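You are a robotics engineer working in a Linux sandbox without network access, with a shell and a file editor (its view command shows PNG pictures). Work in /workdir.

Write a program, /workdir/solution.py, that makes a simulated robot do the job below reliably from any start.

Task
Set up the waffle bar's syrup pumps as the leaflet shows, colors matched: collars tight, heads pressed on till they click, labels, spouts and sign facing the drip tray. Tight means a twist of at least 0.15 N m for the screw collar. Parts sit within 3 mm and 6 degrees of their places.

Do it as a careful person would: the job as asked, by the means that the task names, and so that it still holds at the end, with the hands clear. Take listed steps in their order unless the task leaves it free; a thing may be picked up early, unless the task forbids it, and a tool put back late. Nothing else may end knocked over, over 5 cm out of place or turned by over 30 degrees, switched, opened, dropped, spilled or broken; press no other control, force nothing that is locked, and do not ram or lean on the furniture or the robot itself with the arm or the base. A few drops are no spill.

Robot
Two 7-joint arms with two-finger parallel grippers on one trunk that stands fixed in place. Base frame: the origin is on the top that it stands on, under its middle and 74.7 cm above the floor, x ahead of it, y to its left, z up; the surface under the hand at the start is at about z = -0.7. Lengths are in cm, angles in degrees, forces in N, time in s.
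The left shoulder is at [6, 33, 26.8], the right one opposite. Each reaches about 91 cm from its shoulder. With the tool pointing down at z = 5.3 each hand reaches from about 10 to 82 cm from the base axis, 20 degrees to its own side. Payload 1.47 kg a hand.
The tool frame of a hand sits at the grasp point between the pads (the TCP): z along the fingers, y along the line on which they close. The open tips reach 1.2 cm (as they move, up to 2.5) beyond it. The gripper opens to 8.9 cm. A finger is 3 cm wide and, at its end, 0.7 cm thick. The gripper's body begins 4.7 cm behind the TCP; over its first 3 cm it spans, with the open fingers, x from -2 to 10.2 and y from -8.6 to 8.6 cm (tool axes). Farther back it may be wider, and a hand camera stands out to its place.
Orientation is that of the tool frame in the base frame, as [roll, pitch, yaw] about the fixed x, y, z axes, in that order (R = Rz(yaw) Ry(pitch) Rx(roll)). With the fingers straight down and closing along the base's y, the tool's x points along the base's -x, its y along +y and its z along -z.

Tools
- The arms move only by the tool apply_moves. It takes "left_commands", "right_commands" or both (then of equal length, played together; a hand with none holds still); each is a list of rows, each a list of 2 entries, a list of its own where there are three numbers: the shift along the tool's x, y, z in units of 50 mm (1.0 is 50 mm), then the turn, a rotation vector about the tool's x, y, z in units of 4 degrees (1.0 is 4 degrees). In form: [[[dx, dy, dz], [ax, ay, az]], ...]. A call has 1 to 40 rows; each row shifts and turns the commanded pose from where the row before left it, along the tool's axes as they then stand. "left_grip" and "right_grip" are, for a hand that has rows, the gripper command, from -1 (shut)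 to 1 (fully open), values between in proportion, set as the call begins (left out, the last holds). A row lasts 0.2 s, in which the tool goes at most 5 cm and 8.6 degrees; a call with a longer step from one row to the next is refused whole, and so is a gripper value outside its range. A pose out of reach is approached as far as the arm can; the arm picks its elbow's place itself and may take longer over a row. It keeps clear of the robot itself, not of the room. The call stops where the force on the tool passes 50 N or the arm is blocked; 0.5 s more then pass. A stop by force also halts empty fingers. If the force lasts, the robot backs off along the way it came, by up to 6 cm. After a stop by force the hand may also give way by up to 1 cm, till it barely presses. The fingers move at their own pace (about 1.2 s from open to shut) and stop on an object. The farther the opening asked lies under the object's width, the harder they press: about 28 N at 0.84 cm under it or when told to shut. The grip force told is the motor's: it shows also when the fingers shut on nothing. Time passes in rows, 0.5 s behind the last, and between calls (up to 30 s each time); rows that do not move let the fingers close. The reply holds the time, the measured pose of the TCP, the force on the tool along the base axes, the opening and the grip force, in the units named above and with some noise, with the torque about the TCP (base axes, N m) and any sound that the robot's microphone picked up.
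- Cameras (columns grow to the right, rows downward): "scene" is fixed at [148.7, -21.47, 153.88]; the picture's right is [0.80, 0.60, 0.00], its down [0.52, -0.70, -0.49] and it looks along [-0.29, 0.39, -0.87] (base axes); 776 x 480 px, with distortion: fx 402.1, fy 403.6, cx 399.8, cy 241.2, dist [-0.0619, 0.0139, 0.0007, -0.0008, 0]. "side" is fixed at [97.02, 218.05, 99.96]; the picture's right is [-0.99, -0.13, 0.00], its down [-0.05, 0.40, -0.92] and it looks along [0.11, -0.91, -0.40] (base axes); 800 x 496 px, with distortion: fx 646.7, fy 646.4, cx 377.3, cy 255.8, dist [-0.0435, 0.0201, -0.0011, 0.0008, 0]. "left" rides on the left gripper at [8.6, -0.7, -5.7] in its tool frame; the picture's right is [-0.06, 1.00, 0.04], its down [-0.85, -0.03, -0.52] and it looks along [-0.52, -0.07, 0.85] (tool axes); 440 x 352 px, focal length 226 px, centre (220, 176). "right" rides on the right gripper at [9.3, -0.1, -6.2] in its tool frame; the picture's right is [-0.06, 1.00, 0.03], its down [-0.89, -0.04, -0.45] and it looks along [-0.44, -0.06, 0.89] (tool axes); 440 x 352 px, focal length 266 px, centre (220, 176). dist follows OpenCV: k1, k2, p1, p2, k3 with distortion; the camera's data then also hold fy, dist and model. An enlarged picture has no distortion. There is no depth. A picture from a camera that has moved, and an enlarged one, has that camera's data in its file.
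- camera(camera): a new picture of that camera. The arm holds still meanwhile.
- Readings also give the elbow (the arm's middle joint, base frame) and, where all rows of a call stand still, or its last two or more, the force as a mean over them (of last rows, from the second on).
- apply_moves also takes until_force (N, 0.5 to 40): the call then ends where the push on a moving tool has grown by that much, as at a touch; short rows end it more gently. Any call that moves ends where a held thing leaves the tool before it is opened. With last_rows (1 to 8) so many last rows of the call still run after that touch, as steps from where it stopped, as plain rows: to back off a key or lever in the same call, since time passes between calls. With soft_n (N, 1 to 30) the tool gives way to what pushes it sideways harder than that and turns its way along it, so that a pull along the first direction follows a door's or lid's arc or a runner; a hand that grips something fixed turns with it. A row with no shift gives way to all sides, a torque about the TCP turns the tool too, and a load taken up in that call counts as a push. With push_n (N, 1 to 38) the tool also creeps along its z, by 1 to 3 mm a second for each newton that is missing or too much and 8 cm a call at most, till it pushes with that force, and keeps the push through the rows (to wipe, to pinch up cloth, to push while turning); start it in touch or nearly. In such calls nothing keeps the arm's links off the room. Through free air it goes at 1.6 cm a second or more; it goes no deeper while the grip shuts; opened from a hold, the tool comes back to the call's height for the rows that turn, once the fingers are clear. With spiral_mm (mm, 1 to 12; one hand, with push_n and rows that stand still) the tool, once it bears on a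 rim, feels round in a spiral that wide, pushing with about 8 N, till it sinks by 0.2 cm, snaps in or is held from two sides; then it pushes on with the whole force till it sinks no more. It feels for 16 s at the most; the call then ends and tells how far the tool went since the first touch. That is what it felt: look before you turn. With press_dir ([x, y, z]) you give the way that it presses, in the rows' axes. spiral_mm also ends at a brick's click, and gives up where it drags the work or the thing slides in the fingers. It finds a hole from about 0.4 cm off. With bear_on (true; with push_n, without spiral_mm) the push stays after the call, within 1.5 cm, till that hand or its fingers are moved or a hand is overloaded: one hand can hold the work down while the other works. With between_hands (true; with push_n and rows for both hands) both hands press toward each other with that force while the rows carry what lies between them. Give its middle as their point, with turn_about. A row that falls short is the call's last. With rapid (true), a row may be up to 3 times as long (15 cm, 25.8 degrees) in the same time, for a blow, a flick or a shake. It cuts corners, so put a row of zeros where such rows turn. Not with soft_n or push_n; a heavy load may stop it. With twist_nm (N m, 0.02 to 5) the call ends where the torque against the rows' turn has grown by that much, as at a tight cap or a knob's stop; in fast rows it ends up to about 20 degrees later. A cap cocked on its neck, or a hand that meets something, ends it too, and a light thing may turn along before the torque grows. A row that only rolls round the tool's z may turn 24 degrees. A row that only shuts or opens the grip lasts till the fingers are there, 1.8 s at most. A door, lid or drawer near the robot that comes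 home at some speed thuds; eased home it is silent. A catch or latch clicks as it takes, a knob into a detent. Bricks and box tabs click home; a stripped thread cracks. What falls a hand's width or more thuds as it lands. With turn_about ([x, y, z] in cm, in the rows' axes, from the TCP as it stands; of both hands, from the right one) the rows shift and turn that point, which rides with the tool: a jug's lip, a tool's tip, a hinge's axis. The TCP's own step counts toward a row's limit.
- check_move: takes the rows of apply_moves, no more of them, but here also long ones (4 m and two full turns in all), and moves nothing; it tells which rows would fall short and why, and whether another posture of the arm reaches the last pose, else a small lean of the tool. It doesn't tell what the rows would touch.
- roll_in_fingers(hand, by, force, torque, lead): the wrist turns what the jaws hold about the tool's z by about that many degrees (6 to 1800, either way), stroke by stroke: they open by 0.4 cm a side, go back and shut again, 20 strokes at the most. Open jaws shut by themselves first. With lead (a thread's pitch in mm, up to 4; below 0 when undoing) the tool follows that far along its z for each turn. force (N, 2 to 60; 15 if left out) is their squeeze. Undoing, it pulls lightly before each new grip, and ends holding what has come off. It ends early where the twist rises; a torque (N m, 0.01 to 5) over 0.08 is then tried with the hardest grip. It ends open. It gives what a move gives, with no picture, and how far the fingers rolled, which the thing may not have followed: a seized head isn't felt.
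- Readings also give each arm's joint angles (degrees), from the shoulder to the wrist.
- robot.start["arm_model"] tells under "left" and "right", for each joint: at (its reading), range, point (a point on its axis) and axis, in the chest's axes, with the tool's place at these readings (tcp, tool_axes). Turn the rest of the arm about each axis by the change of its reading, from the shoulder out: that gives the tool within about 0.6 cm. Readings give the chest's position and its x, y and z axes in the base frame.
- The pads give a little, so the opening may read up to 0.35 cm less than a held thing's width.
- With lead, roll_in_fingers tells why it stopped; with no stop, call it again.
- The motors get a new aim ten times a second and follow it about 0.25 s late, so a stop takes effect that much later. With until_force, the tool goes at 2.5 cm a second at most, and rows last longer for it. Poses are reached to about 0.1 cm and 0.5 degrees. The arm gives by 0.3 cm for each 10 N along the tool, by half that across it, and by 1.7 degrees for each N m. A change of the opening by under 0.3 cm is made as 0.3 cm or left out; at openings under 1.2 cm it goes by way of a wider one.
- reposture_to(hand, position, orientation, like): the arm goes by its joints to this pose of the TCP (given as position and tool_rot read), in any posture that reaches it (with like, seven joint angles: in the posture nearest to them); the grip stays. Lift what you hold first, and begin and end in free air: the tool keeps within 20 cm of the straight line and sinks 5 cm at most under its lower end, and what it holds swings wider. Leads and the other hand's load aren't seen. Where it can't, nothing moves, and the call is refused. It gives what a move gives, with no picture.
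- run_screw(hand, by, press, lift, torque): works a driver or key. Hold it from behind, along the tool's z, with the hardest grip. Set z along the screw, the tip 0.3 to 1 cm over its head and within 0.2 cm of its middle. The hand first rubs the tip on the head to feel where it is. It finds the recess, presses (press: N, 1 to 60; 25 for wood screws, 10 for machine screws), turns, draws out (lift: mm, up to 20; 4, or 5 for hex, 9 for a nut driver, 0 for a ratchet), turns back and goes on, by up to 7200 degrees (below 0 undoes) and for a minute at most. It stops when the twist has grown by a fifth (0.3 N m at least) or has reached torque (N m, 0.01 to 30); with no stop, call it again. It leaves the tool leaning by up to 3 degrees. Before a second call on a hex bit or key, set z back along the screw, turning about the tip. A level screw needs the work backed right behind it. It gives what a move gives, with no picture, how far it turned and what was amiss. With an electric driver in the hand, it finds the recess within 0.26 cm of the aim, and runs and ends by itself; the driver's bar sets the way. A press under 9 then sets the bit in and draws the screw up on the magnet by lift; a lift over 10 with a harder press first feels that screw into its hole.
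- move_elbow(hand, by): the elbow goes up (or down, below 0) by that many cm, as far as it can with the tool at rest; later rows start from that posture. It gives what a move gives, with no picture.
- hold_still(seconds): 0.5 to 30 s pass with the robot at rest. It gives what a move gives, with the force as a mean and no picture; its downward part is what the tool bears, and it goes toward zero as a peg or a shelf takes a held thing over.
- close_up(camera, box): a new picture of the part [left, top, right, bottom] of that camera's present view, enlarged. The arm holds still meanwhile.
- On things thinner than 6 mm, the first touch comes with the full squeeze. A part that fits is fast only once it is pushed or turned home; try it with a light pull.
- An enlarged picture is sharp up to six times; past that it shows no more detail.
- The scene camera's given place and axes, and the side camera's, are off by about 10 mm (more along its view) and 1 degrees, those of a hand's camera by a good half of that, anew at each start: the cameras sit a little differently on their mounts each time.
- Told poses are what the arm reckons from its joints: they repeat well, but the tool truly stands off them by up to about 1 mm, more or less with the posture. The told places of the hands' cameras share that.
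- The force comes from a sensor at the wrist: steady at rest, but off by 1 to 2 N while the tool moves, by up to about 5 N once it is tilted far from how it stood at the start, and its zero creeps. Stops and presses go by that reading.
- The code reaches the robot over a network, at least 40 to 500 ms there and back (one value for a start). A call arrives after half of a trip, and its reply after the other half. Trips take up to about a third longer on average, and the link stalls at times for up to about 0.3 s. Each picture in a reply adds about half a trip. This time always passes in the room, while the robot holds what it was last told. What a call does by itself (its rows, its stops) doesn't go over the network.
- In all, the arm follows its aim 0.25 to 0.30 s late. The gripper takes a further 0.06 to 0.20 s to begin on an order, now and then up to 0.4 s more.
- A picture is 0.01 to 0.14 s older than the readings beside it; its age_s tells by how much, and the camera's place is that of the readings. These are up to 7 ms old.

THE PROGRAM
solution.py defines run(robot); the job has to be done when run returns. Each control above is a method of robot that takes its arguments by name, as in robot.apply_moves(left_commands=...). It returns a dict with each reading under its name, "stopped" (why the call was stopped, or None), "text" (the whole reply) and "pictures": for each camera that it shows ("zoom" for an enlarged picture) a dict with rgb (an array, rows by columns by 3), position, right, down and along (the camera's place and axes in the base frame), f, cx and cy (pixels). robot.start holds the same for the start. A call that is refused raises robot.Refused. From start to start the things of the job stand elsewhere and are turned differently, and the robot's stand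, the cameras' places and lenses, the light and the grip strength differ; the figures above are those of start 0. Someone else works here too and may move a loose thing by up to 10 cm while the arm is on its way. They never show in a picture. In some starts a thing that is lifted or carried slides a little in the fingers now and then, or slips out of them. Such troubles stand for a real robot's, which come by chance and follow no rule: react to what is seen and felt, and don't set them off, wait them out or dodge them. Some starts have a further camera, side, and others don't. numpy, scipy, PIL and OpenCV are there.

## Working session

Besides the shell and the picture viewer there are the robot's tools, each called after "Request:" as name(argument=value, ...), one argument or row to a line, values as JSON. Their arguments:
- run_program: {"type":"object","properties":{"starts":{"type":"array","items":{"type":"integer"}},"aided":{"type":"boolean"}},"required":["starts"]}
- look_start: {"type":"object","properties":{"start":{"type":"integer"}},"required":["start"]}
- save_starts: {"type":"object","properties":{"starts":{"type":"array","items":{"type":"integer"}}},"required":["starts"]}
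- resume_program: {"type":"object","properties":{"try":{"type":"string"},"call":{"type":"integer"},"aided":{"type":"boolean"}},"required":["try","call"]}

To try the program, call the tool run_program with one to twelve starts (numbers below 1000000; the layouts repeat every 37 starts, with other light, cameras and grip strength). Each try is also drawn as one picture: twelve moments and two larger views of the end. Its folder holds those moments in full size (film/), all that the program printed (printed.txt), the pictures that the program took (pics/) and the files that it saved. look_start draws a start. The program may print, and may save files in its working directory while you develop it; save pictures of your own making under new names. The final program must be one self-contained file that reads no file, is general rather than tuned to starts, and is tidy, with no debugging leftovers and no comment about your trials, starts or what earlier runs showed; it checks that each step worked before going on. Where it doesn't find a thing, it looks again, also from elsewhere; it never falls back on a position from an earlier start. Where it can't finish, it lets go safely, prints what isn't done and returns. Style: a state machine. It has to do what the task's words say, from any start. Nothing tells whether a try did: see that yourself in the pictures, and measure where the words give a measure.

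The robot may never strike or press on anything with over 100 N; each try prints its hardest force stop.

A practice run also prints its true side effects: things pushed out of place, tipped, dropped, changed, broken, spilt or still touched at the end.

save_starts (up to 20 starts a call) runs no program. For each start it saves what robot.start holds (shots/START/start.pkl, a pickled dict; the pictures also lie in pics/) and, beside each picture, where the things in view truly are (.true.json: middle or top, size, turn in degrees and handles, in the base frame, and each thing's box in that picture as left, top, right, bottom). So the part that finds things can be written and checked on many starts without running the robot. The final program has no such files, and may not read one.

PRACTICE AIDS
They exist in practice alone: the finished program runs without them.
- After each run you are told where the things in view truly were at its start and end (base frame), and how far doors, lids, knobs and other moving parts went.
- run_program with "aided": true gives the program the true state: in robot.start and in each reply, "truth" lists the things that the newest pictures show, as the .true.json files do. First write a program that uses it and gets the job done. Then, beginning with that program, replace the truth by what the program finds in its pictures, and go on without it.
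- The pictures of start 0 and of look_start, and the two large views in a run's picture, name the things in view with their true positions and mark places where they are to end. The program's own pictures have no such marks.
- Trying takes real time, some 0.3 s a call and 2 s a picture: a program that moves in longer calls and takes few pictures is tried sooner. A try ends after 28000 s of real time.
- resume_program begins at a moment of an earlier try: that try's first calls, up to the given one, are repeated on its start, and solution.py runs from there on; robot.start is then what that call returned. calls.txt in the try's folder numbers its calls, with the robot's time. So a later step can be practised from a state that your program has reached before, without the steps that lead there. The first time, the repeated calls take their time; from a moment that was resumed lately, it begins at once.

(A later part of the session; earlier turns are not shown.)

```bash
cd /workdir && cat src/p4_sight.py src/p5_find.py
```

```text
# ------------------------------------------------------------------ pictures

class Thing:
    """Something on the table: its shape, where it is, whether that is in doubt, and whether it is known to be gone from there."""

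    def __init__(self, name, shape, pose, colour=None, doubtful=False):
        self.name, self.shape, self.pose, self.colour = name, shape, pose, colour
        self.doubtful, self.gone = doubtful, False

    @property
    def middle(self):
        return carry(self.pose, self.shape.middle)


class Lens:
    """How a hand camera truly sits against its told place, and its colour cast."""

    def __init__(self):
        self.reset()

    def reset(self):
        self.offset, self.cast = np.eye(4), np.zeros(3, np.float32)


def ramp(value, none, full):
    return np.clip((value - none) / (full - none), 0, 1)


def paint_match(paint, logs):
    """How well colours, as logarithms, go with a paint."""
    warm, yellow, light = logs[..., 0] - logs[..., 1], logs[..., 1] - logs[..., 2], logs.mean(-1) - 5.24
    blue = ramp(yellow, -0.1, -0.28) * ramp(warm, 0.3, 0.1)
    red = ramp(warm - yellow, 0.15, 0.4) * ramp(warm, 0.1, 0.3)
    grey = ramp(yellow, 0.24, 0.13) * ramp(warm, 0.18, 0.1) * (1 - blue)
    slate = ramp(warm, 0.16, 0.06)
    amber = ramp(warm + yellow, 0.55, 1.0) * ramp(warm, 0.15, 0.29) * (1 - red)
    return {"red": red, "blue": blue, "amber": amber, "orange": amber * ramp(light, -1.0, -0.6), "steel": grey,
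            "white": grey * ramp(light, -0.3, 0.0), "paper": grey * ramp(light, -0.5, -0.25),
            "black": grey * ramp(light, -0.25, -0.55), "slate": slate, "dark": slate * ramp(light, -0.4, -0.9),
            "brown": ramp(warm, 0.1, 0.2) * ramp(light, -0.1, -0.3) * ramp(yellow, 0.5, 0.35) * (1 - red)}[paint]


def sample(image, pixels):
    """An image's values at these places, given as rows of pixels."""
    flat = np.clip(pixels.reshape(-1, 2) - 0.5, -5, 5000).astype(np.float32)
    padded = np.resize(flat, (len(flat) // 1000 + 1, 1000, 2))
    values = cv2.remap(image, padded, None, cv2.INTER_LINEAR)
    return values.reshape(-1, *image.shape[2:])[:len(flat)].reshape(*pixels.shape[:-1], *image.shape[2:])


def in_sight(points, eye, things, margin):
    """Which points none of the things, grown by the margin, hides from the eye."""
    seen, rays = np.ones(len(points), bool), points - eye
    for thing in things:
        to_thing = thing.middle - eye
        share = np.clip(rays @ to_thing / np.sum(rays * rays, -1), 0, 1)
        close = seen & (np.linalg.norm(rays * share[:, None] - to_thing, axis=1) < thing.shape.radius + 1)
        if close.any():
            back = inverse(thing.pose)
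            seen[close] = ~thing.shape.hides(carry(back, points[close]), carry(back, eye), margin)
    return seen


class View:
    """A hand camera's picture, where it was taken from, and the screens that the hand itself puts in it."""

    def __init__(self, picture, lens, mount, width):
        self.rgb, self.lens = np.ascontiguousarray(picture["rgb"]), lens
        self.told = frame(picture["position"], picture["right"], picture["along"])
        self.focus, self.centre = picture["f"], np.array([picture["cx"], picture["cy"]])
        self.fingers = Thing("fingers", hand(width, whole=False), self.told @ inverse(mount))
        self.screens = [self.fingers]
        self.logs = np.log(cv2.GaussianBlur(self.rgb.astype(np.float32), (0, 0), 0.9) + 25)
        tones = self.logs @ np.float32([[0.25, 1, 0], [0.25, -1, 0.8], [0.25, 0, -0.8]])
        self.slopes = [cv2.Sobel(tones, cv2.CV_32F, *order, scale=1 / 8) for order in ((1, 0), (0, 1))]

    @property
    def pose(self):
        return self.told @ self.lens.offset

    def project(self, points):
        """Pixels and depths of these points."""
        seen = carry(inverse(self.pose), points)
        return self.centre + self.focus * seen[..., :2] / np.maximum(seen[..., 2:], 0.1), seen[..., 2]

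    def frames(self, points, border=3):
        pixels, depth = self.project(points)
        return (depth > 1) & (pixels > border).all(-1) & (pixels < np.array(self.rgb.shape[1::-1]) - border).all(-1)

    def shows(self, points, things, margin=0.15):
        """Which points are in the picture and not behind a screen or one of the things."""
        seen = self.frames(points)
        seen[seen] = in_sight(points[seen], self.pose[:3, 3], [*self.screens, *things], margin)
        return seen

    def colours(self, points):
        return sample(self.logs, self.project(points)[0]) - self.lens.cast

    def contrast(self, paint, size, things):
        """A picture of where a paint stands out in patches under so many cm wide, beside one of what the things leave free."""
        free = np.ones(self.logs.shape[:2], np.float32)
        for thing in [*self.screens, *things]:
            for corners in thing.shape.solids:
                pixels, depth = self.project(carry(thing.pose, corners))
                if (depth > 1).sum() > 2:
                    cv2.fillConvexPoly(free, cv2.convexHull(pixels[depth > 1].astype(np.int32)), 0)
        free = cv2.erode(free, np.ones((5, 5)))
        match = paint_match(paint, self.logs - self.lens.cast) * free
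        span = int(size * self.focus / self.pose[2, 3]) + 1
        around = cv2.blur(match, (2 * span,) * 2) / (cv2.blur(free, (2 * span,) * 2) + 0.01)
        broad = cv2.morphologyEx(match, cv2.MORPH_OPEN, np.ones((span | 1,) * 2))
        return np.dstack([(match - np.maximum(around, broad)) * free, free])

    def outline(self, shape, pose, things):
        """Which of a shape's edge points this view should show."""
        eye = carry(inverse(pose), self.pose[:3, 3])
        facing = np.einsum("nkd,nd->nk", shape.faces, eye - shape.points) > 0
        which = np.flatnonzero(np.where(shape.sharp, facing.any(1), facing[:, 0] != facing[:, 1]))
        points = carry(pose, shape.points[which])
        which = which[self.frames(points) if shape is self.fingers.shape else self.shows(points, things)]
        return which[~shape.hides(shape.points[which], eye, -0.01)]

    def edges(self, points, tangents, reach):
        """Looks across the projected edges for edges in the picture, as far as the reach in cm.

        Gives for each point the directions in which a shift moves it across by a cm, as seen at its depth,
        and the places and strengths of the edges found.
        """
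        pixels, depth = self.project(points)
        along = unit(self.project(points + 0.01 * tangents)[0] - pixels)
        across, scale = along[:, ::-1] * [1, -1], depth / self.focus
        count = int(np.clip(reach / scale.min(), 3, 40))
        steps = np.arange(-count - 1, count + 2)
        right, down = (sample(slope, pixels[:, None] + steps[:, None] * across[:, None]) for slope in self.slopes)
        steep, askew = (np.linalg.norm(right * way[:, :1, None] + down * way[:, 1:, None], axis=2) for way in (across, along))
        before, here, after = steep[:, :-2], steep[:, 1:-1], steep[:, 2:]
        peak = (here > before) & (here >= after)
        places = steps[1:-1] + peak * 0.5 * (before - after) / np.minimum(before - 2 * here + after, -1e-9)
        clear = np.maximum(here - 2 * askew[:, 1:-1], 0) ** 2
        ways = np.column_stack([across, -np.sum(across * (pixels - self.centre), 1) / self.focus]) @ self.pose[:3, :3].T
        return ways, places * scale[:, None], peak * clear / (clear + 0.02 ** 2), scale


def nudge(step):
    return shift(*step[:3]) @ turn(np.degrees(step[3:]))


def fit(shape, pose, views, things=(), reach=0.8, slack=(1, 1, 1, 15, 15, 15), axes=np.eye(4), lenses=()):
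    """Moves a shape until its edges lie on edges of the views; gives its pose and the share of edges that do.

    The slack is how far it may be off along and about the axes. The lenses given are adjusted with it.
    """
    doubt = np.concatenate([slack[:3], np.radians(slack[3:])] + [[1, 1, 1, 0.03, 0.03, 0.03]] * len(lenses))
    total, share = np.zeros(len(doubt)), 0.0
    for blur in np.geomspace(reach / 2, 0.03, 4):
        pivot = placed(axes, carry(pose, shape.middle))
        found = []
        for view in views:
            for seen, at in [(shape, pose)] + [(view.fingers.shape, view.fingers.pose)] * bool(lenses):
                which = view.outline(seen, at, things)
                if len(which) > 5:
                    points = carry(at, seen.points[which])
                    ways, *edges = view.edges(points, seen.tangents[which] @ at[:3, :3].T, 2.5 * blur)
                    moved, looked = (np.hstack([ways @ about[:3, :3], np.cross(points - about[:3, 3], ways) @ about[:3, :3]])
                                     for about in (pivot, view.pose))
                    found.append((np.hstack([moved * (seen is shape)] + [-looked * (lens is view.lens) for lens in lenses]), *edges))
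        if not found:
            return pose, 0.0
        step = np.zeros(len(doubt))
        for sharpen in np.geomspace(1, 0.5, 6):
            normal, pull, hits = np.diag(doubt ** -2), -total * doubt ** -2, []
            for J, places, strengths, scale in found:
                spread = np.maximum(blur * sharpen, 0.9 * scale)
                votes = strengths * np.exp(-0.5 * ((places - (J @ step)[:, None]) / spread[:, None]) ** 2)
                weights = 0.2 / (votes.sum(1) + 0.15) / (spread ** 2 + 0.05 ** 2)
                normal = normal + J.T @ (J * (weights * votes.sum(1))[:, None])
                pull = pull + J.T @ (weights * np.sum(votes * places, 1))
                hits.append(votes.max(1))
            step = np.linalg.solve(normal, pull)
        total += step
        pose, share = pivot @ nudge(step[:6]) @ inverse(pivot) @ pose, np.concatenate(hits).mean()
        for k, lens in enumerate(lenses, 1):
            lens.offset = lens.offset @ nudge(step[6 * k:6 * k + 6])
    return pose, share


class Imprint:
    """The edges that the hand's camera shows of a part when it is grasped, to tell later whether it has slid."""

    def __init__(self, shape, hold, view):
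        tool = view.fingers.pose
        pose, _ = fit(shape, tool @ hold, [view], (), 0.4, (0.1, 0.1, 0.1, 1, 1, 1), tool)
        which = view.outline(shape, pose, [])
        points, tangents = shape.points[which], shape.tangents[which]
        if len(which):
            ways, places, strengths, _ = view.edges(carry(pose, points), tangents @ pose[:3, :3].T, 0.2)
            votes = strengths * np.exp(-0.5 * (places / 0.08) ** 2)
            points = points + places[range(len(which)), votes.argmax(1), None] * ways / np.sum(ways ** 2, 1, keepdims=True) @ pose[:3, :3]
            points, tangents = points[votes.max(1) > 0.2], tangents[votes.max(1) > 0.2]
        self.shape, self.pose = shape.traced(points, tangents), inverse(tool) @ pose
        self.spins = (-14, -6, 6, 14) if shape is HEAD else ()

    def slide(self, view, tips):
        """How the part has moved in the tool's axes since it was last seen, if it has; it stays between the fingertips."""
        tool = view.fingers.pose
        was, pivot = tool @ self.pose, shift(z=tips - 0.6)

        def trial(guess, cost=0.0):
            pose, share = fit(self.shape, guess, [view], (), 0.7, (0.2, 0.03, 0.2, 0.5, 2, 2), tool)
            skin = carry(inverse(tool) @ pose, self.shape.skin)
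            fallen = skin[np.abs(skin[:, 0]) < 1.4, 2].min(initial=9) > tips
            return cost + 0.06 * self.shape.stray(pose, was) + fallen - share, pose, share

        trials = [trial(tool @ shift(x, 0, z) @ pivot @ turn(tilt * Y) @ inverse(pivot) @ self.pose, 0.1 * abs(x))
                  for x in (0, -0.5, 0.5) for z in (0, 0.4, 0.8) for tilt in (0, -9, 9)]
        best = min(trials + [trial(shift(z=-drop) @ was, 0.05) for drop in np.arange(1.2, 3.7, 0.4)], key=lambda each: each[0])
        _, pose, share = min([best] + [trial(best[1] @ turn(spin * Z), 0.03) for spin in self.spins], key=lambda each: each[0])
        _, unmoved = fit(self.shape, was, [view], (), 0.2, (0.02, 0.02, 0.02, 0.2, 0.2, 0.2), tool)
        if share < 1.1 * unmoved + 0.05 or self.shape.stray(pose, was) < 0.1:
            return None
        self.pose = inverse(tool) @ pose
        return inverse(tool) @ pose @ inverse(was) @ tool


# ------------------------------------------------------------------ finding things

class Kind:
    """A sort of thing.

    It is told by its shape and by a paint, which it wears in patches under some breadth: between two heights and on its label.
    Par is what it scores when in plain sight. It may lie in any of the rests, give or take the wobble.
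    """

    def __init__(self, shape, paint, breadth, heights, par, rests=((0, 0, 0),), wobble=4, label=()):
        self.shape, self.paint, self.breadth, self.par, self.wobble = shape, paint, breadth, par, wobble
        spots = shape.skin[(shape.skin[:, 2] > heights[0]) & (shape.skin[:, 2] < heights[1])]
        self.spots = np.array([*label, *CHANCE.permutation(spots)])[:70]
        self.rests = Rotation.from_rotvec(np.array(rests, float), degrees=True)


CHANCE = np.random.default_rng(0)
SURE, LIKELY, POSSIBLE = 0.8, 0.62, 0.3
LABEL = box(np.linspace(-1.9, 1.9, 6), [-2.7], np.linspace(3.1, 6.0, 6))
SIDES = [(90, 0, 0), (-90, 0, 0), (0, 90, 0), (0, -90, 0)]
KINDS = {"caddy": Kind(CADDY, "brown", 20, (1, 4), 0.22, wobble=0),
         "leaflet": Kind(LEAFLET, "paper", 60, (1, 20), 0.3, wobble=0),
         "tray": Kind(TRAY, "steel", 10, (1, 2), 0.4, [(0, 0, 0), (0, 0, 0), (18, 0, 0)], 1),
         "grate": Kind(GRATE, "steel", 10, (1, 2), 0.42, [(0, 0, 0), (0, 0, 0), (14, 0, 0)], 1),
         "sign": Kind(SIGN, "dark", 9, (3, 9.5), 0.44, [(0, 0, 0), (50, 0, 0), (80, 0, 0), (0, 90, 0)], 10),
         "crock": Kind(CROCK, None, 2.5, (6.62, 7.4), 0.28, [(0, 0, 0)] * 3 + SIDES, label=LABEL[::2]),
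         "barrel": Kind(BARREL, "white", 4, (0, 8.8), 0.26, [(0, -80, 0), (0, -84, 0), (0, 0, 0)], 10),
         "collar": Kind(COLLAR, "black", 5, (0, 2), 0.38, [(0, 0, 0), (180, 0, 0), (90, 0, 0)], 8),
         "head": Kind(HEAD, None, 4, (0.8, 3), 0.38, [(0, 0, 0), (15, 0, 0), (0, 180, 0), (0, 90, 0), (0, -90, 0)], 8)}


class Glow:
    """How well a paint stands out in space, over some views, apart from known things that wear it too."""

    def __init__(self, views, paint, size, alike):
        self.maps = [(view, view.contrast(paint, size, alike)) for view in views]

    def __call__(self, groups):
        sums = sum(sample(image, view.project(groups)[0]) for view, image in self.maps).mean(-2)
        return np.maximum(sums[..., 0], 0) / (sums[..., 1] + 1.0)

    def where_seen(self, points, things):
        sums = sum(sample(image, view.project(points[view.shows(points, things, -0.02)])[0]).sum(0) for view, image in self.maps)
        return max(sums[0], 0) / (sums[1] + 0.5 * len(points))


def outside(things, points, margin=0.0):
    """Which points lie outside all of the things."""
    clear = np.ones(len(points), bool)
    for thing in things:
        close = clear & (np.linalg.norm(points - thing.middle, axis=1) < thing.shape.radius + margin)
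        if close.any():
            clear[close] = thing.shape.distance(carry(inverse(thing.pose), points[close])) > margin
    return clear


def candidates(kind, glow, things, low, high):
    """Poses within a box, whose floor is the table, at which a kind of thing covers patches of a paint."""
    grain = max(0.6, kind.shape.radius / 10)
    grid = np.stack(np.meshgrid(*map(np.arange, low, high, (grain, grain, 1.5 * grain))), -1).reshape(-1, 3)
    heat = glow(grid[:, None]) ** 4
    warm = np.argsort(-heat)[:8000]
    grid, heat = grid[warm], heat[warm] * outside(things, grid[warm], 0.5) + 1e-12
    hull = kind.shape.corners[ConvexHull(kind.shape.corners).vertices]

    def score(turns, places):
        over = (turns[:, 2] @ hull.T).min(1) + places[:, 2] - low[2]
        spots = np.einsum("nij,kj->nki", turns, kind.spots) + places[:, None]
        return glow(spots) * ramp(over, -2.5, -0.5) * ramp(over, 8, 1.5)

    count = 4000
    rests = CHANCE.integers(len(kind.rests), size=count)
    turns = (Rotation.from_euler("z", CHANCE.uniform(0, 360, (count, 1)), degrees=True) * kind.rests[rests]).as_matrix()
    places = grid[CHANCE.choice(len(grid), count, p=heat / heat.sum())]
    places = places - np.einsum("nij,nj->ni", turns, CHANCE.choice(kind.spots, count))
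    middles = places + turns @ kind.shape.middle
    seeds = []
    for i in np.argsort(-score(turns, places))[:1000]:
        peers = [k for k in seeds if rests[k] == rests[i]]
        near = [k for k in peers if np.linalg.norm(middles[k] - middles[i]) < 1.5 + kind.shape.radius / 2]
        if len(peers) < 36 / len(kind.rests) and len(near) < 2 and all(np.trace(turns[k].T @ turns[i]) < 2.7 for k in near):
            seeds.append(i)
    turns, places, tries = turns[seeds], places[seeds], 30
    centre = kind.spots.mean(0)
    for size in np.geomspace(1, 0.15, 7):
        steps = CHANCE.normal(0, size, (len(seeds), tries, 6)) * (np.arange(tries) > 0)[:, None]
        twist = steps[..., 3:].reshape(-1, 3) * [kind.wobble, kind.wobble, 18]
        tried = Rotation.from_rotvec(twist, degrees=True).as_matrix() @ np.repeat(turns, tries, 0)
        moved = np.repeat(places + turns @ centre, tries, 0) + 1.2 * grain * steps[..., :3].reshape(-1, 3) - tried @ centre
        scores = score(tried, moved).reshape(-1, tries)
        best = scores.argmax(1) + tries * np.arange(len(seeds))
        turns, places, scores = tried[best], moved[best], scores.max(1)
    return [frame(places[i], turns[i, :, 0], turns[i, :, 2]) for i in np.argsort(-scores) if scores[i] > 0.4 * scores.max()]


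def flat_guesses(views, things, low, high, level):
    """Poses in an area at which the sign, lying flat with its upper face on some level, has edges along all four rims."""
    grain, found = 0.2, []
    grid = np.stack(np.meshgrid(*map(np.arange, np.subtract(low, 5), np.add(high, 5), (grain, grain)), level), -1)[:, :, 0]
    edges, counts = 0, 0.5
    for view in views:
        down, right = np.gradient(view.colours(grid).mean(-1))
        doubled, seen = (right + 1j * down) ** 2, view.shows(grid.reshape(-1, 3), things, 0.4).reshape(down.shape)
        edges, counts = edges + seen * doubled / (np.abs(doubled) + 0.03 ** 2), counts + seen
    for spin in range(0, 180, 4):
        across, rims = (edges / counts * np.exp(-2j * np.radians(spin))).real, []
        corners = np.int32(carry(turn(spin * Z), loop(2.8, 5, 0))[:, :2] / grain + 30.5)
        for k in range(4):
            rim = cv2.line(np.zeros((61, 61)), corners[k - 1], corners[k], 1.0, 2)
            rims.append(cv2.filter2D(across * (-1) ** k, -1, rim / rim.sum()))
        scores = np.min(rims, 0) + 0.3 * np.mean(rims, 0)
        found.append((scores.max(), shift(*grid.reshape(-1, 3)[scores.argmax()]) @ turn(spin * Z) @ turn(90 * X) @ shift(0, -0.4, -5)))
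    return [pose for _, pose in distinct(sorted(found, key=lambda each: -each[0]))[:3]]


def edge_shares(shape, groups, pose, views, things):
    """How clearly the views show each group of a shape's edge points, and how many of these they should show."""
    size = groups.max() + 1
    hits, counts = np.zeros((2, size))
    for view in views:
        which = view.outline(shape, pose, things)
        if len(which):
            _, places, strengths, _ = view.edges(carry(pose, shape.points[which]), shape.tangents[which] @ pose[:3, :3].T, 0.2)
            hits += np.bincount(groups[which], (strengths * np.exp(-0.5 * (places / 0.1) ** 2)).max(1), size)
            counts += np.bincount(groups[which], None, size)
    return hits / (counts + 10), counts


def weakest_rim(pose, views, things):
    """How well the views show the least clear of the sign's rims; one of them may be hidden."""
    x, _, z = (SIGN.points / (2.8, 1, 5) - Z).T
    shares, counts = edge_shares(SIGN, np.argmax([x, -x, z, -z], axis=0), pose, views, things)
    return np.sort(shares)[int(counts.min() < 15)]


def way_up(pose, views, things):
    """A collar's pose with its wide mouth and its narrow hole at the ends where the views show them."""
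    inner = np.int32(np.linalg.norm(COLLAR.points[:, :2], axis=1) < 1.7)
    return max(pose, pose @ shift(*2 * COLLAR.middle) @ turn(180 * X), key=lambda way: edge_shares(COLLAR, inner, way, views, things)[0][1])


def over_floor(board, points):
    """How far points are from the board or, beside it, the table."""
    local = carry(inverse(board), points)
    return np.minimum(BOARD.distance(local), local[:, 2] + 0.8)


def tumbled(shape, pose):
    """A pose shifted and turned by chance."""
    middle = shift(*carry(pose, shape.middle))
    return middle @ shift(*CHANCE.normal((0, 0, 0.3), 0.6)) @ turn(CHANCE.normal(0, 50 / shape.radius, 3)) @ inverse(middle) @ pose


def search(name, colour, views, things, board, areas=(), guesses=(), tumbles=0):
    """The likely poses of a thing, from guesses or in areas of the table, with their scores, the best first.

    While none is sure, the best ones are tumbled so many times, since a thing may lean on others in any way.
    """
    kind = KINDS[name]
    leaflets = [thing for thing in things if thing.name == "leaflet"]
    alike = [thing for thing in things if thing.name in ("links", "hand") or thing in leaflets and not colour
             or thing.name in KINDS and (KINDS[thing.name].paint, thing.colour) == (kind.paint, colour)]
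    glow, level, tilt = Glow(views, colour or kind.paint, kind.breadth, alike), board[2, 3] - 0.8, 2 * kind.wobble + 0.01

    def settled(guess, reach=max(0.8, kind.shape.radius / 7)):
        pose, share = fit(kind.shape, guess, views, things, reach, (1, 1, 0.3, tilt, tilt, 15))
        skin = carry(pose, kind.shape.skin)
        lift = over_floor(board, skin).min()
        afloat = ramp(abs(lift), 0.2, 0.6) * (lift < 0 or outside(things, skin, 0.3).all())
        sunk = ramp(outside(things if angle(pose[:3, 2], Z) > 30 else leaflets, skin[::5], -0.4).mean(), 0.95, 0.8)
        screens = things + [Thing(name, kind.shape, pose)] * (name == "crock")
        proof = weakest_rim(pose, views, things) if name == "sign" else glow.where_seen(carry(pose, kind.spots), screens)
        return share * np.sqrt(proof) * (1 - 0.25 * afloat) * (1 - 0.5 * sunk) / kind.par, pose

    found = [settled(guess) for guess in guesses] + [settled(guess, 0.5) for guess in guesses[:1]]
    for low, high in areas:
        for guess in candidates(kind, glow, things, (*low, level), (*high, level + 11)):
            lift = over_floor(board, carry(guess, kind.shape.corners)).min()
            found.append(settled(shift(z=-lift * (abs(lift) < 1.2)) @ guess))
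        if name == "sign":
            found += [settled(guess) for rise in (0.8, 1.6, 2.4) for guess in flat_guesses(views, things, low, high, level + rise)]
    found.sort(key=lambda each: -each[0])
    for _ in range(tumbles):
        if found[0][0] < SURE:
            found += [settled(tumbled(kind.shape, pose)) for _, pose in found[:3] for _ in range(12)]
            found.sort(key=lambda each: -each[0])
    return found


def distinct(found):
    """Those of some scored poses that are not close to a better one."""
    return [(score, pose) for k, (score, pose) in enumerate(found) if all(gap(pose, better)[0] > 3 for _, better in found[:k])]


def onto_slits(pose, views, things):
    """The grate's pose, slid along its length until all its slits lie on dark stripes."""
    along = np.arange(-24, 24, 0.05)
    points, stripes = carry(pose, box(along, (-1.2, -0.4, 0.4, 1.2), [1.35])), 0
    for view in views:
        light = view.colours(points).reshape(len(along), -1).mean(1)
        dark = np.minimum(np.roll(light, 10), np.roll(light, -10)) - light
        stripes += (np.tanh(dark.clip(0) / 0.1) - 0.3) * view.shows(points, things).reshape(len(along), -1).all(1)
    slips = np.arange(-12, 12, 0.05)
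    return pose @ shift(slips[np.argmax(np.interp(slips[:, None, None] + SLITS[:, None] + (-0.15, 0, 0.15), along, stripes).sum((1, 2)))])


def wears(paint, pose, patch, views, things):
    """How much of a patch that faces a thing's -y has this paint, in any light; None where no view shows it."""
    paint, points, values = paint.replace("orange", "amber"), carry(pose, patch), []
    for view in views:
        if angle(-pose[:3, 1], view.pose[:3, 3] - points.mean(0)) < 72:
            values += list(paint_match(paint, view.colours(points[view.shows(points, things)])))
    return np.mean(values) if len(values) > len(patch) / 3 else None


MARKS = {"crock": ([LABEL], [turn(spin * Z) for spin in (0, 90, 180, 270)]),
         "sign": ([box(np.linspace(-2.1, 2.1, 7), [-0.42], np.linspace(*band, 5)) for band in ((3.3, 6.7), (8.2, 9.3))],
                  [turn(spin * Z) @ end for end in (shift(z=10) @ turn(180 * Y), np.eye(4)) for spin in (180, 0)])}


def marked_way(part, views, things):
    """A part's pose with its label or face where the views show it, and whether they leave no doubt of that."""
    patches, ways = MARKS[part.name]
    shares = [[wears(part.colour or "slate", part.pose @ way, patch, views, things) for patch in patches] for way in ways]
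    scores = np.array([sum(0.17 if share is None else share for share in each) for each in shares])
    second, first = np.argsort(scores, kind="stable")[-2:]
    return part.pose @ ways[first], scores[first] > scores[second] + 0.1
```

```bash
cd /workdir && cat src/p6_move.py && cat dev/t_leaf.py && cat dev/full.py
```

```text
# ------------------------------------------------------------------ moving

OPEN, CRUISE = 8.9, 11.5
PICTURE = np.array([440, 352])
STILL = [[0, 0, 0], [0, 0, 0]]
RISES = (0, 4, 9, 15, 22)


class Obstacles:
    """The table, the board and the things to keep clear of."""

    def __init__(self, board, things):
        self.board, self.things = board, things
        self.cloud = np.vstack([carry(thing.pose, thing.shape.skin) for thing in things])
        self.tree = cKDTree(self.cloud[np.concatenate([np.full(len(thing.shape.skin), thing.shape is not PEDESTAL) for thing in things])])

    def room(self, shape, pose, most=2.0):
        """How far a shape stays from the things."""
        corners = carry(pose, shape.corners)
        near = self.cloud[((self.cloud > corners.min(0) - most) & (self.cloud < corners.max(0) + most)).all(1)]
        return shape.distance(carry(inverse(pose), near)).min(initial=most)

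    def headroom(self, shape, pose):
        """How far a shape stays from the board and the table."""
        return over_floor(self.board, carry(pose, shape.corners)).min()

    def link_room(self, spines):
        """How far arms stay from everything; each is given by a chain of points along its links."""
        beads = np.stack([spines[:, k] * (1 - share) + spines[:, k + 1] * share for k in range(3) for share in np.linspace(0.16, 1, 7)])
        apart = np.minimum(self.tree.query(beads, distance_upper_bound=15)[0], beads[..., 2] - self.board[2, 3])
        return np.minimum(apart[:3].min(0) - SHOULDER_RADIUS, apart[3:].min(0) - LINK_RADIUS)


def why_stopped(reply):
    return reply.get("stopped") or next((key for key in reply if "out of reach" in key), None)


class Arm:
    """One arm with its gripper and camera; both arms share the readings."""

    def __init__(self, robot, side, readings):
        self.robot, self.side, self.readings = robot, side, readings
        self.chain = Chain(readings["arm_model"][side], readings["chest position"], readings["chest axes"])
        self.shoulder, self.aim = self.chain.points[0], self.pose
        self.outward = np.sign(self.shoulder[1])
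        picture = readings["pictures"][side]
        self.mount = inverse(self.pose) @ frame(picture["position"], picture["right"], picture["along"])
        self.focus, self.lens = picture["f"], Lens()
        self.held, self.hold, self.imprint, self.held_width, self.heard = None, None, None, 0.0, ""

    def reading(self, name):
        return np.array(self.readings[f"{self.side}_{name}"])

    @property
    def pose(self):
        T = shift(*self.reading("position"))
        T[:3, :3] = Rotation.from_euler("xyz", self.reading("tool_rot"), degrees=True).as_matrix()
        return T

    @property
    def width(self):
        return float(self.reading("gripper_width"))

    def body(self):
        """The links and the gripper, as things."""
        spine = self.chain.forward(self.reading("joint angles")[None])[1][0, SPINE]
        links = Shape([("vague", rod(a, b, LINK_RADIUS)) for a, b in zip(spine, spine[1:])], [spine], grain=2.5)
        return [Thing("links", links, np.eye(4)), Thing("hand", hand(self.width), self.pose)]

    def call(self, control, aim=None, **arguments):
        """Calls the robot, keeping its readings, its commanded pose and its sounds; what is held has to stay held."""
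        reply = getattr(self.robot, control)(**arguments)
        self.readings.update(reply)
        self.aim = self.pose if aim is None or why_stopped(reply) else aim
        self.heard += str(reply.get("heard") or "")
        if self.held:
            self.held.pose = self.pose @ self.hold
            if "left the tool" in str(why_stopped(reply)) or self.width < max(self.held_width - 1.1, self.held_width * 0.4):
                self.held.gone, self.held = True, None
                raise Trouble("the part slipped out of the fingers")
        return reply

    def rows(self, rows, aim=None, **options):
        return why_stopped(self.call("apply_moves", aim, **{f"{self.side}_commands": rows}, **options))

    def line(self, goal, step=2.0, **options):
        """Moves straight to a pose in rows of about this step; gives why it was stopped, if it was."""
        length, swing = gap(self.aim, goal)
        poses = [blend(self.aim, goal, share) for share in np.linspace(0, 1, int(max(length / step, swing / 6)) + 2)]
        for first in range(0, len(poses) - 1, 40):
            leg = poses[first:first + 41]
            rows = [[list((inverse(a) @ b)[:3, 3] / 5), list(turn_between(a, b) / 4)] for a, b in zip(leg, leg[1:])]
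            stopped = self.rows(rows, leg[-1], **options)
            if stopped:
                return stopped
        return None

    def swing(self, goal, joints, stages):
        """Moves to a pose by the joints, in so many stages; gives why it was stopped, if it was."""
        postures = np.linspace(self.reading("joint angles"), joints, stages + 1)[1:]
        for pose, posture in zip([*self.chain.forward(postures)[0][:-1], goal], postures):
            stopped = why_stopped(self.call("reposture_to", pose, hand=self.side, position=list(pose[:3, 3]), like=list(posture),
                                            orientation=list(Rotation.from_matrix(pose[:3, :3]).as_euler("xyz", degrees=True))))
            if stopped:
                return stopped
        return None

    def grip(self, width):
        self.rows([STILL], self.aim, **{f"{self.side}_grip": float(np.clip(2 * width / OPEN - 1, -1, 1))})

    def bear_down(self, most):
        """Pushes down harder and harder, giving way sideways, until something clicks or the push is this hard."""
        rest = self.reading("force")
        for _ in range(int(6 + most / 3)):
            force = self.reading("force") - rest
            if "snap" in self.heard or force[2] > most or self.line(shift(*0.025 * force[:2], -0.2) @ self.aim):
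                break
        self.line(self.pose)

    def bodies(self, pose):
        return [(hand(self.width), pose)] + ([(self.held.shape, pose @ self.hold)] if self.held else [])

    def room(self, obstacles, pose):
        """How far the gripper and what it holds would stay from the things."""
        return min(obstacles.room(*body) for body in self.bodies(pose))

    def height(self, obstacles, pose):
        """How far the gripper and what it holds would stay over the board."""
        return min(carry(at, shape.corners)[:, 2].min() for shape, at in self.bodies(pose)) - obstacles.board[2, 3]

    def can_swing(self, obstacles, start, end):
        """Whether the joints can go straight from one posture to another, high over all that may lie about."""
        poses, points, _ = self.chain.forward(np.linspace(start, end, int(np.abs((end - start) * [3, 3, 2, 3, 2, 2, 1]).max() / 10) + 2))
        return (obstacles.link_room(points[:, SPINE]).min() > 0
                and all(self.height(obstacles, pose) > CRUISE - 1.2 for pose in poses)
                and all(self.room(obstacles, pose) > 1.2 for pose in poses))

    def route(self, goal, obstacles, level):
        """The lowest way to a pose from some level up: the poses and postures to swing through between rising and sinking."""
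        ends = [shift(z=max(CRUISE - self.height(obstacles, pose), 0) + rise) @ pose for pose in (self.aim, goal) for rise in RISES]
        bends = [shift(x, y * self.outward, 36) @ turn(spin * Z) @ DOWN for x, y in ((48, 30), (54, 5)) for spin in (180, 90, -90)]
        poses, count = ends + bends, len(RISES)
        joints, reached, *_ = self.chain.solve(poses)
        joints[:count, 6] += 360 * np.round((self.reading("joint angles")[6] - joints[:count, 6]) / 360)
        if not reached[0]:
            joints[0], reached[0] = self.reading("joint angles"), True
        usable = [k for k, pose in enumerate(poses) if reached[k] and self.room(obstacles, pose) > 1.2]
        pairs = sorted(((a, b) for a in usable for b in usable if a < count <= b < 2 * count and a + b - count >= level),
                       key=lambda pair: pair[0] ** 2 + (pair[1] - count) ** 2)
        free = functools.lru_cache(maxsize=None)(lambda a, b: self.can_swing(obstacles, joints[a], joints[b]))
        for way in pairs + [(a, bend, b) for a, b in pairs for bend in usable if bend >= 2 * count]:
            if all(map(free, way, way[1:])):
                return [(poses[k], joints[k]) for k in way]
        raise NoWay(f"the {self.side} arm has no free way")

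    def travel(self, goal, obstacles):
        """Goes to a pose: straight up, over by the joints, and gently down."""
        for level, stages in ((0, 1), (0, 3), (2, 6), (4, 6), (6, 1)):
            (top, _), *swings = self.route(goal, obstacles, level)
            stopped = gap(top, self.aim)[0] > 0.3 and self.line(top)
            try:
                for pose, joints in swings:
                    stopped = stopped or self.swing(pose, joints, stages)
            except self.robot.Refused:
                continue
            stopped = stopped or gap(goal, self.aim)[0] > 0.01 and self.line(goal, 0.5, until_force=10)
            if stopped:
                raise Trouble(f"the {self.side} arm did not get there: {stopped}")
            return
        raise NoWay(f"the {self.side} arm has no free way")

    def facing(self, eye):
        """The tool's pose that puts the camera at this pose."""
        return eye @ inverse(self.mount)

    def shoot(self, points=None):
        """A view from the hand's camera, enlarged on these points."""
        low, high = np.zeros(2), PICTURE
        if points is not None:
            seen = carry(inverse(self.pose @ self.mount @ self.lens.offset), points)
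            pixels = np.clip(PICTURE / 2 + self.focus * seen[:, :2] / np.maximum(seen[:, 2:], 1), 0, PICTURE)
            half = PICTURE / 2 * max(np.max(np.ptp(pixels, axis=0) / PICTURE), 0.25)
            middle = np.clip((pixels.min(0) + pixels.max(0)) / 2, half, PICTURE - half)
            low, high = middle - half, middle + half
        picture = self.call("close_up", self.aim, camera=self.side, box=[round(float(v), 2) for v in (*low, *high)])["pictures"]["zoom"]
        return View(picture, self.lens, self.mount, self.width)
from dev.full import *
for f in sorted(glob.glob('runs/'+sys.argv[1])):
    out=[]
    with open(f+'/calls.pkl','rb') as h:
        for _ in range(45): out.append(pickle.load(h))
    T=[t for c in out if isinstance(c[3],dict) for t in c[3].get('truth') or [] if 'leaflet' in t['name']]
    l=[l for l in open(f+'/trace.txt') if 'search leaflet' in l][0]
    import re
    m=re.search(r'\[([^\]]*)\] \[([^\]]*)\] z\[[^\]]*\] yaw([-\d.]+)',l); p=np.array(m[2].split(),float)
    if T:
        e=p[:2]-T[0]['centre'][:2]
        if np.abs(e).max()>.7: print(f[5:],m[1],e.round(1),round(float(m[3])-T[0]['yaw'],1),'z',p[2],T[0]['centre'])
    else: print(f[5:],'no truth',m[1])
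"""src + dev wrapper, importable offline."""
import glob, sys
sys.path.insert(0,'/workdir')
_src = '\n'.join(open(f).read() for f in sorted(glob.glob('/workdir/src/p*.py'))) + '\nRESUME=None\n' + open('/workdir/dev/wrap.py').read()
open('/workdir/tmp/full.py','w').write(_src)
exec(compile(_src, '/workdir/tmp/full.py', 'exec'))
Dev.out = None; _log = log
def log(*a):
    if Dev.out: _log(*a)
from dev.mont import montage
def draw(view, things, others=(), scale=2, colour=(0,255,0)):
    im = cv2.resize(view.rgb, None, fx=scale, fy=scale, interpolation=cv2.INTER_CUBIC)
    for t in things:
        w = view.outline(t.shape, t.pose, [o for o in others if o is not t])
        for p in view.project(carry(t.pose, t.shape.points[w]))[0] * scale - 0.5:
            cv2.circle(im, tuple((p * 16).astype(int)), 12, colour, -1, cv2.LINE_AA, 4)
    return im
def load(run, n):
    """job as it was at the last state change at or before call n, and the calls."""
    folder = '/workdir/runs/' + run
    calls = {c[0]: c for c in records(folder + '/calls.pkl')}
    st = [s for s in records(folder + '/states.pkl') if s['n'] <= n][-1]
    readings = {}
    for k in sorted(calls):
        if k <= st['n'] and isinstance(calls[k][3], dict): readings.update(calls[k][3])
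    job, st = restore(folder, n, None, readings)
    return job, calls, st
def pics(job, calls, a, b):
    return [view_of(calls[k], job.arms[calls[k][2]['camera'] == 'left']) for k in sorted(calls) if a <= k <= b and calls[k][1] == 'close_up']
```

```bash
cd /workdir && cat dev/t_sur.py && cat dev/wrap.py && grep -n "LEAFLET" src/p2_shapes.py && ls runs | tr '\n' ' '
```

```text
"""python -m dev.t_sur 'glob' [all]: redo the survey's search on recorded views, compare with the layout's truth"""
from dev.full import *
import dev.full as F
from dev.truth import things as tthings
COL={'maple':'orange','blueberry':'blue','strawberry':'red'}
for r in sorted(glob.glob('runs/'+sys.argv[1])):
    r=r.split('/')[1]; n=[s for s in records(f'runs/{r}/states.pkl') if s['name']=='read_labels'][0]['n']
    job,calls,st=load(r,n); V=pics(job,calls,1,n)[-16:]; t0=time.process_time()
    S={}; old=F.search
    def spy_(name,colour,*a,**k):
        f=old(name,colour,*a,**k); S[name,colour]=distinct(sorted(S.get((name,colour),[])+f,key=lambda e:-e[0])); return f
    F.search=spy_
    if len(sys.argv)>2: job.next_tour=lambda: V; job.survey()
    else: job.things=job.things[:4]; job.note_lacking(V)
    F.search=old
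    T=tthings(int(r.split('start')[1])%37); out=[]
    for (name,colour),f in S.items():
        ts=[t for t in T if t['name'].split()[-1]==name and (not colour or COL.get(t['name'].split()[0],t['name'].split()[0])==colour)]
        ok=[any(np.linalg.norm((carry(p,np.array(MID[name],float))-t['centre'])[:2])<2.5 for t in ts) for _,p in f]
        good=[round(float(s)*100) for (s,_),o in zip(f,ok) if o][:len(ts)]
        known=[t for t in job.things if t.name==name]
        bad=[round(float(s)*100) for (s,p),o in zip(f,ok) if not o and (len(good)<len(ts) or outside(known,sprinkle(Thing(name,KINDS[name].shape,p)),.3).mean()>.75)][:1]
        out.append(f"{name[:3]}{(colour or '')[:1]} {'/'.join(map(str,good))}|{bad[0] if bad else ''}"+('!!!' if len(good)<len(ts) or bad and good and min(good)<=bad[0] else ''))
    print(r,' '.join(out),f'{time.process_time()-t0:.0f}s',flush=True)


# ================= DEV WRAPPER (not part of the final program) =================
import pickle, os, sys, time, traceback, copy
np.set_printoptions(precision=2, suppress=True, linewidth=220)
MID = dict(caddy=(3.75,-3.85,1.9), tray=(0,0,.9), grate=(0,0,.7), sign=(0,0,5), crock=(0,0,4.5), barrel=(0,0,5.1), collar=(0,0,.8), head=(0,-2,1.25), leaflet=(0,0,13.25))
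class Dev: fits = []; n = 0; out = None; truth = {}; job = None; t0 = time.time(); pics = 0
def log(*a):
    print(f'{Dev.n:4d}', *a, file=Dev.out or sys.stdout, flush=True)
def pv(T): return f"{T[:3,3].round(2)} z{T[:3,2].round(2)} yaw{np.degrees(np.arctan2(T[1,0],T[0,0])):.1f}"
def terr(name, pose):
    m = carry(pose, np.array(MID[name], float))
    ts = [t for t in Dev.truth.values() if t['name'].split()[-1] == name]
    if not ts: return ''
    t = min(ts, key=lambda t: np.linalg.norm(m - t['centre']))
    return f"ERR{(m - t['centre']).round(2)} tilt {angle(pose[:3,2], Z):.1f}/{t['tilt']} yaw {t['yaw']}"
class Recorder:
    def __init__(self, robot):
        self._r, self.start, self.Refused = robot, robot.start, robot.Refused
        self._k = 0; self._dump(('start', {}, robot.start))
    def _dump(self, item):
        name, kw, r = item
        if isinstance(r, dict):
            self._rd = {**self.__dict__.get('_rd', {}), **{k: v for k, v in r.items() if k.startswith(('left_', 'right_'))}}; r = {**self._rd, **r}
        if isinstance(r, dict) and r.get('pictures'):
            r = dict(r); r['pictures'] = {k: {**p, 'rgb': cv2.imencode('.jpg', np.ascontiguousarray(p['rgb']), [cv2.IMWRITE_JPEG_QUALITY, 98, cv2.IMWRITE_JPEG_SAMPLING_FACTOR, cv2.IMWRITE_JPEG_SAMPLING_FACTOR_444])[1]} for k, p in r['pictures'].items()}
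        with open('calls.pkl', 'ab') as f: pickle.dump((Dev.n, name, kw, r), f)
    def __getattr__(self, name):
        if name.startswith('_'): raise AttributeError(name)
        def call(**kw):
            Dev.n += 1
            opts = {k: (np.round(v, 2).tolist() if not isinstance(v, str) else v) for k, v in kw.items() if 'commands' not in k and k not in ('box', 'like', 'camera', 'hand', 'position', 'orientation')}
            try: r = getattr(self._r, name)(**kw)
            except self.Refused as e:
                log('   REFUSED', name, opts, np.round(kw.get('position', 0), 1), np.round(kw.get('like', 0)), e); self._dump((name, kw, str(e))); raise
            self._dump((name, kw, r))
            if name == 'close_up':
                Dev.pics += 1; Dev.truth = dict(enumerate(r.get('truth') or []))
                log('   .pic', kw['camera'])
            else:
                side = kw.get('hand') or ('left' if 'left_commands' in kw else 'right')
                extra = {k: v for k, v in r.items() if k not in ('pictures','text','truth','t','chest position','chest axes','arm_model') and not k.startswith(('left_','right_')) and 'joints allow' not in k and v is not None and k != 'stops so far'}
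                extra = {k: (v.split('hand): ')[-1].split('; the comm')[0].replace('the force on the tool changed by as much as was asked', 'TOUCH') if isinstance(v, str) else v) for k, v in extra.items() if not k.startswith('stopped in')}
                if name != 'check_move': log('   ' + ('!' if extra or set(opts) - {side + '_grip', 'until_force'} else '.') + side[0], name[:5], len(kw.get(side + '_commands', [])), opts or '', r.get(side + '_position'), r.get(side + '_tool_rot'), 'F', r.get(side + '_force'), 'w', r.get(side + '_gripper_width'), extra or '')
            return r
        return call
def snapshot(job, name):
    st = dict(name=name, n=Dev.n)
    shapes = {id(k.shape): n for n, k in KINDS.items()}; shapes[id(HOLDERS)] = 'holders'
    class P(pickle.Pickler):
        def persistent_id(self, o):
            if isinstance(o, Shape) and id(o) in shapes: return ('shape', shapes[id(o)])
            if o is job.robot: return ('robot', 0)
            if o is job.arms[0].readings: return ('readings', 0)
            if isinstance(o, View): return ('view', (getattr(o, 'n', 0), job.arms[1].lens is o.lens))
            if isinstance(o, Fitting): return ('fitting', [n for n, f in FITTINGS.items() if f is o][0])
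    import types; m = sys.modules.setdefault(Arm.__module__, types.ModuleType(Arm.__module__)); m.__dict__.update({k: globals()[k] for k in ('Thing','Lens','Arm','Chain','Place','Grasp','Shape','Imprint')})
    import io; b = io.BytesIO(); P(b).dump(job.__dict__); st['job'] = b.getvalue()
    with open('states.pkl', 'ab') as f: pickle.dump(st, f)
def records(path):
    out = []
    with open(path, 'rb') as f:
        while True:
            try: out.append(pickle.load(f))
            except Exception: return out
            if isinstance(out[-1], tuple) and isinstance(out[-1][3], dict) and 'left_position' not in out[-1][3]:
                out[-1][3].update({k: v for k, v in [o for o in out[:-1] if isinstance(o[3], dict)][-1][3].items() if k.startswith(('left_', 'right_'))})
def decode(r):
    if isinstance(r, dict) and r.get('pictures'):
        r = dict(r); r['pictures'] = {k: {**p, 'rgb': cv2.imdecode(p['rgb'], 1)} for k, p in r['pictures'].items()}
    return r
def view_of(rec, arm):
    n, name, kw, r = rec; r = decode(r); side = kw['camera']
    v = View(r['pictures']['zoom'], arm.lens, arm.mount, r[side+'_gripper_width']); v.n = n; v.truth = r.get('truth'); return v
def restore(folder, n, robot, readings):
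    import io
    st = [s for s in records(folder + '/states.pkl') if s['n'] <= n]
    st = [s for s in st if s['n'] == st[-1]['n']][0]
    calls = {c[0]: c for c in records(folder + '/calls.pkl')}; views = []
    class U(pickle.Unpickler):
        def find_class(self, module, name):
            return globals()[name] if name in ('Thing','Lens','Arm','Chain','Place','Grasp','Shape','Imprint') else super().find_class(module, name)
        def persistent_load(self, p):
            k, v = p
            if k == 'view':
                if v[0] not in calls: return None
                views.append((View.__new__(View), v)); return views[-1][0]
            return {'shape': lambda: HOLDERS if v == 'holders' else KINDS[v].shape, 'robot': lambda: robot, 'readings': lambda: readings, 'fitting': lambda: FITTINGS[v]}[k]()
    job = Job.__new__(Job); job.__dict__.update(U(io.BytesIO(st['job'])).load())
    for v, (k, left) in views: v.__dict__.update(view_of(calls[k], job.arms[int(left)]).__dict__)
    for arm in job.arms:
        if not hasattr(arm.chain, 'shy'):
            arm.chain.shy = 24.0
            for t in job.things:
                if t.name == 'leaflet': arm.chain.mind(t)
    job.__dict__.setdefault('seeks', 0)
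    for t in job.things: t.__dict__.setdefault('gone', False)
    Dev.job = job
    return job, st
def spy(owner, name, after):
    f = owner[name] if isinstance(owner, dict) else getattr(owner, name)
    def g(*a, **k):
        t = time.process_time(); r = f(*a, **k); after(r, time.process_time() - t, *a, **k); return r
    if isinstance(owner, dict): owner[name] = g
    else: setattr(owner, name, g)
def state_spy(name):
    f = getattr(Job, name)
    def g(self):
        log(f'== {name} [{self.place and self.place.title}] {self.arm.side} {time.time() - Dev.t0:.0f}s')
        if Dev.out: snapshot(self, name)
        try: return f(self)
        except Trouble as e: log('TROUBLE', e); raise
        except Exception as e: log('TROUBLE EXC', traceback.format_exc()); raise
    setattr(Job, name, g)
for _n in 'survey read_labels choose seek trace locate plan pick carry_over insert tighten press check recover finish hand_over put_down inspect take_stock aim_spout nudge'.split():
    if hasattr(Job, _n): state_spy(_n)
def _search(r, t, name, colour, *a, **k):
    d = distinct(r)[:4]
    log(' search', name, colour or '', [round(float(s), 2) for s, _ in d], pv(r[0][1]) if r else '', terr(name, r[0][1]) if r else '', f'{t:.1f}s')
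spy(globals(), 'search', _search)
spy(globals(), 'plan_pick', lambda r, t, arm, part, *a: log(' plan_pick', arm.side, f'{r[0]:.1f}', r[1] and pv(part.pose @ r[1].pose), r[2], f'{t:.1f}s'))
spy(globals(), 'marked_way', lambda r, t, *a: log(' marked', pv(r[0]), r[1]))
spy(Arm, 'shoot', lambda r, t, *a: setattr(r, 'n', Dev.n))
spy(Arm, 'travel', lambda r, t, *a: t > 3 and log(' slow travel', f'{t:.1f}s'))
spy(Job, 'refine', lambda r, t, self, part, *a: log(' refine', part.name, pv(part.pose), terr(part.name, part.pose)))
spy(Job, 'review_hold', lambda r, t, self, *a: log(' hold', 'SLID' if r else '', Dev.fits[-1], max(Dev.fits[-28:-1]), 'vs grasp', (self.arm.hold @ self.grasp.pose)[:3,3].round(2), turn_between(np.eye(4), self.arm.hold @ self.grasp.pose).round(1), terr(self.arm.held.name, self.arm.held.pose)))
spy(Job, 'above_seat', lambda r, t, *a: log(' above', round(r, 2)))
spy(Place, 'misfit', lambda r, t, *a: log(' misfit', np.round(r, 2)))
def _fit(r, t, shape, pose, views, *a, **k):
    who = sys._getframe(2).f_code.co_name
    if who == '<genexpr>': who = sys._getframe(3).f_code.co_name
    if who in ('slide', 'trial'): Dev.fits = Dev.fits[-30:] + [round(float(r[1]), 2)]
    elif who == 'follow_caddy': log('   caddy', len(views), f'share {r[1]:.2f}', (r[0] - pose)[:2,3].round(2), f'{gap(pose, r[0])[1]:.1f} stray {CADDY.stray(pose, r[0]):.2f}', terr('caddy', r[0]))
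    elif who not in ('settled', 'refine'): log('   fit', who, len(views), f'share {r[1]:.2f}', (carry(r[0], shape.middle) - carry(pose, shape.middle)).round(2), f'{gap(pose, r[0])[1]:.1f}')
spy(globals(), 'fit', _fit)
def run(robot):
    Dev.out = open('trace.txt', 'w')
    if RESUME: Dev.n = RESUME[1]
    robot = Recorder(robot)
    try:
        if RESUME:
            job, st = restore('/workdir/runs/' + RESUME[0], RESUME[1], robot, dict(robot.start))
            first = getattr(job, RESUME[2] if len(RESUME) > 2 else st['name'])
            def once(): del job.survey; return first
            job.survey = once
        else: job = Job(robot)
        Dev.job = job
        job.run()
    except Exception:
        log(traceback.format_exc()); print(traceback.format_exc()[-600:])
    import resource
    print(f'mem {resource.getrusage(0).ru_maxrss // 1024} calls {Dev.n} pics {Dev.pics} real {time.time() - Dev.t0:.0f}s cpu {time.process_time():.0f}s')
142:LEAFLET = Shape([("white", np.vstack([box((-21, 21), (-9.65, 9.65), (0, 0.57)), box((-21, 21), (5.3, 6.3), [26.5])]))], grain=1.0)
000_fake10 000_fake19 000_fake2 000_fake3 000_fake9 003_start0 004_start0 005_start0 007_start0 008_start0 009_start2 010_start1 010_start10 010_start11 010_start12 010_start19 010_start3 010_start4 010_start5 010_start6 010_start7 010_start8 010_start9 011_start1 012_start0 013_start0 014_start0 015_start0 016_start1 017_start0 017_start3 018_start0 018_start3 019_start0 020_start0 021_start0 026_start149 026_start150 026_start151 026_start156 026_start158 026_start162 026_start165 026_start166 026_start167 026_start175 026_start176 026_start182 027_start196 027_start197 027_start198 027_start200 027_start201 027_start204 027_start205 027_start206 027_start207 027_start208 027_start209 027_start210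 028_start235 028_start239 028_start241 028_start246 028_start248 028_start251 028_start252 028_start253 028_start254 028_start255 028_start257 028_start258 029_start259 029_start260 029_start261 029_start262 029_start263 029_start264 029_start265 029_start266 029_start267 029_start268 029_start269 029_start278 030_start307 030_start308 030_start310 030_start311 030_start312 030_start314 030_start316 030_start317 030_start318 030_start319 030_start321 030_start323 031_start324 031_start330 031_start333 031_start334 031_start335 031_start337 031_start338 031_start340 031_start342 031_start343 031_start345 031_start352 
```

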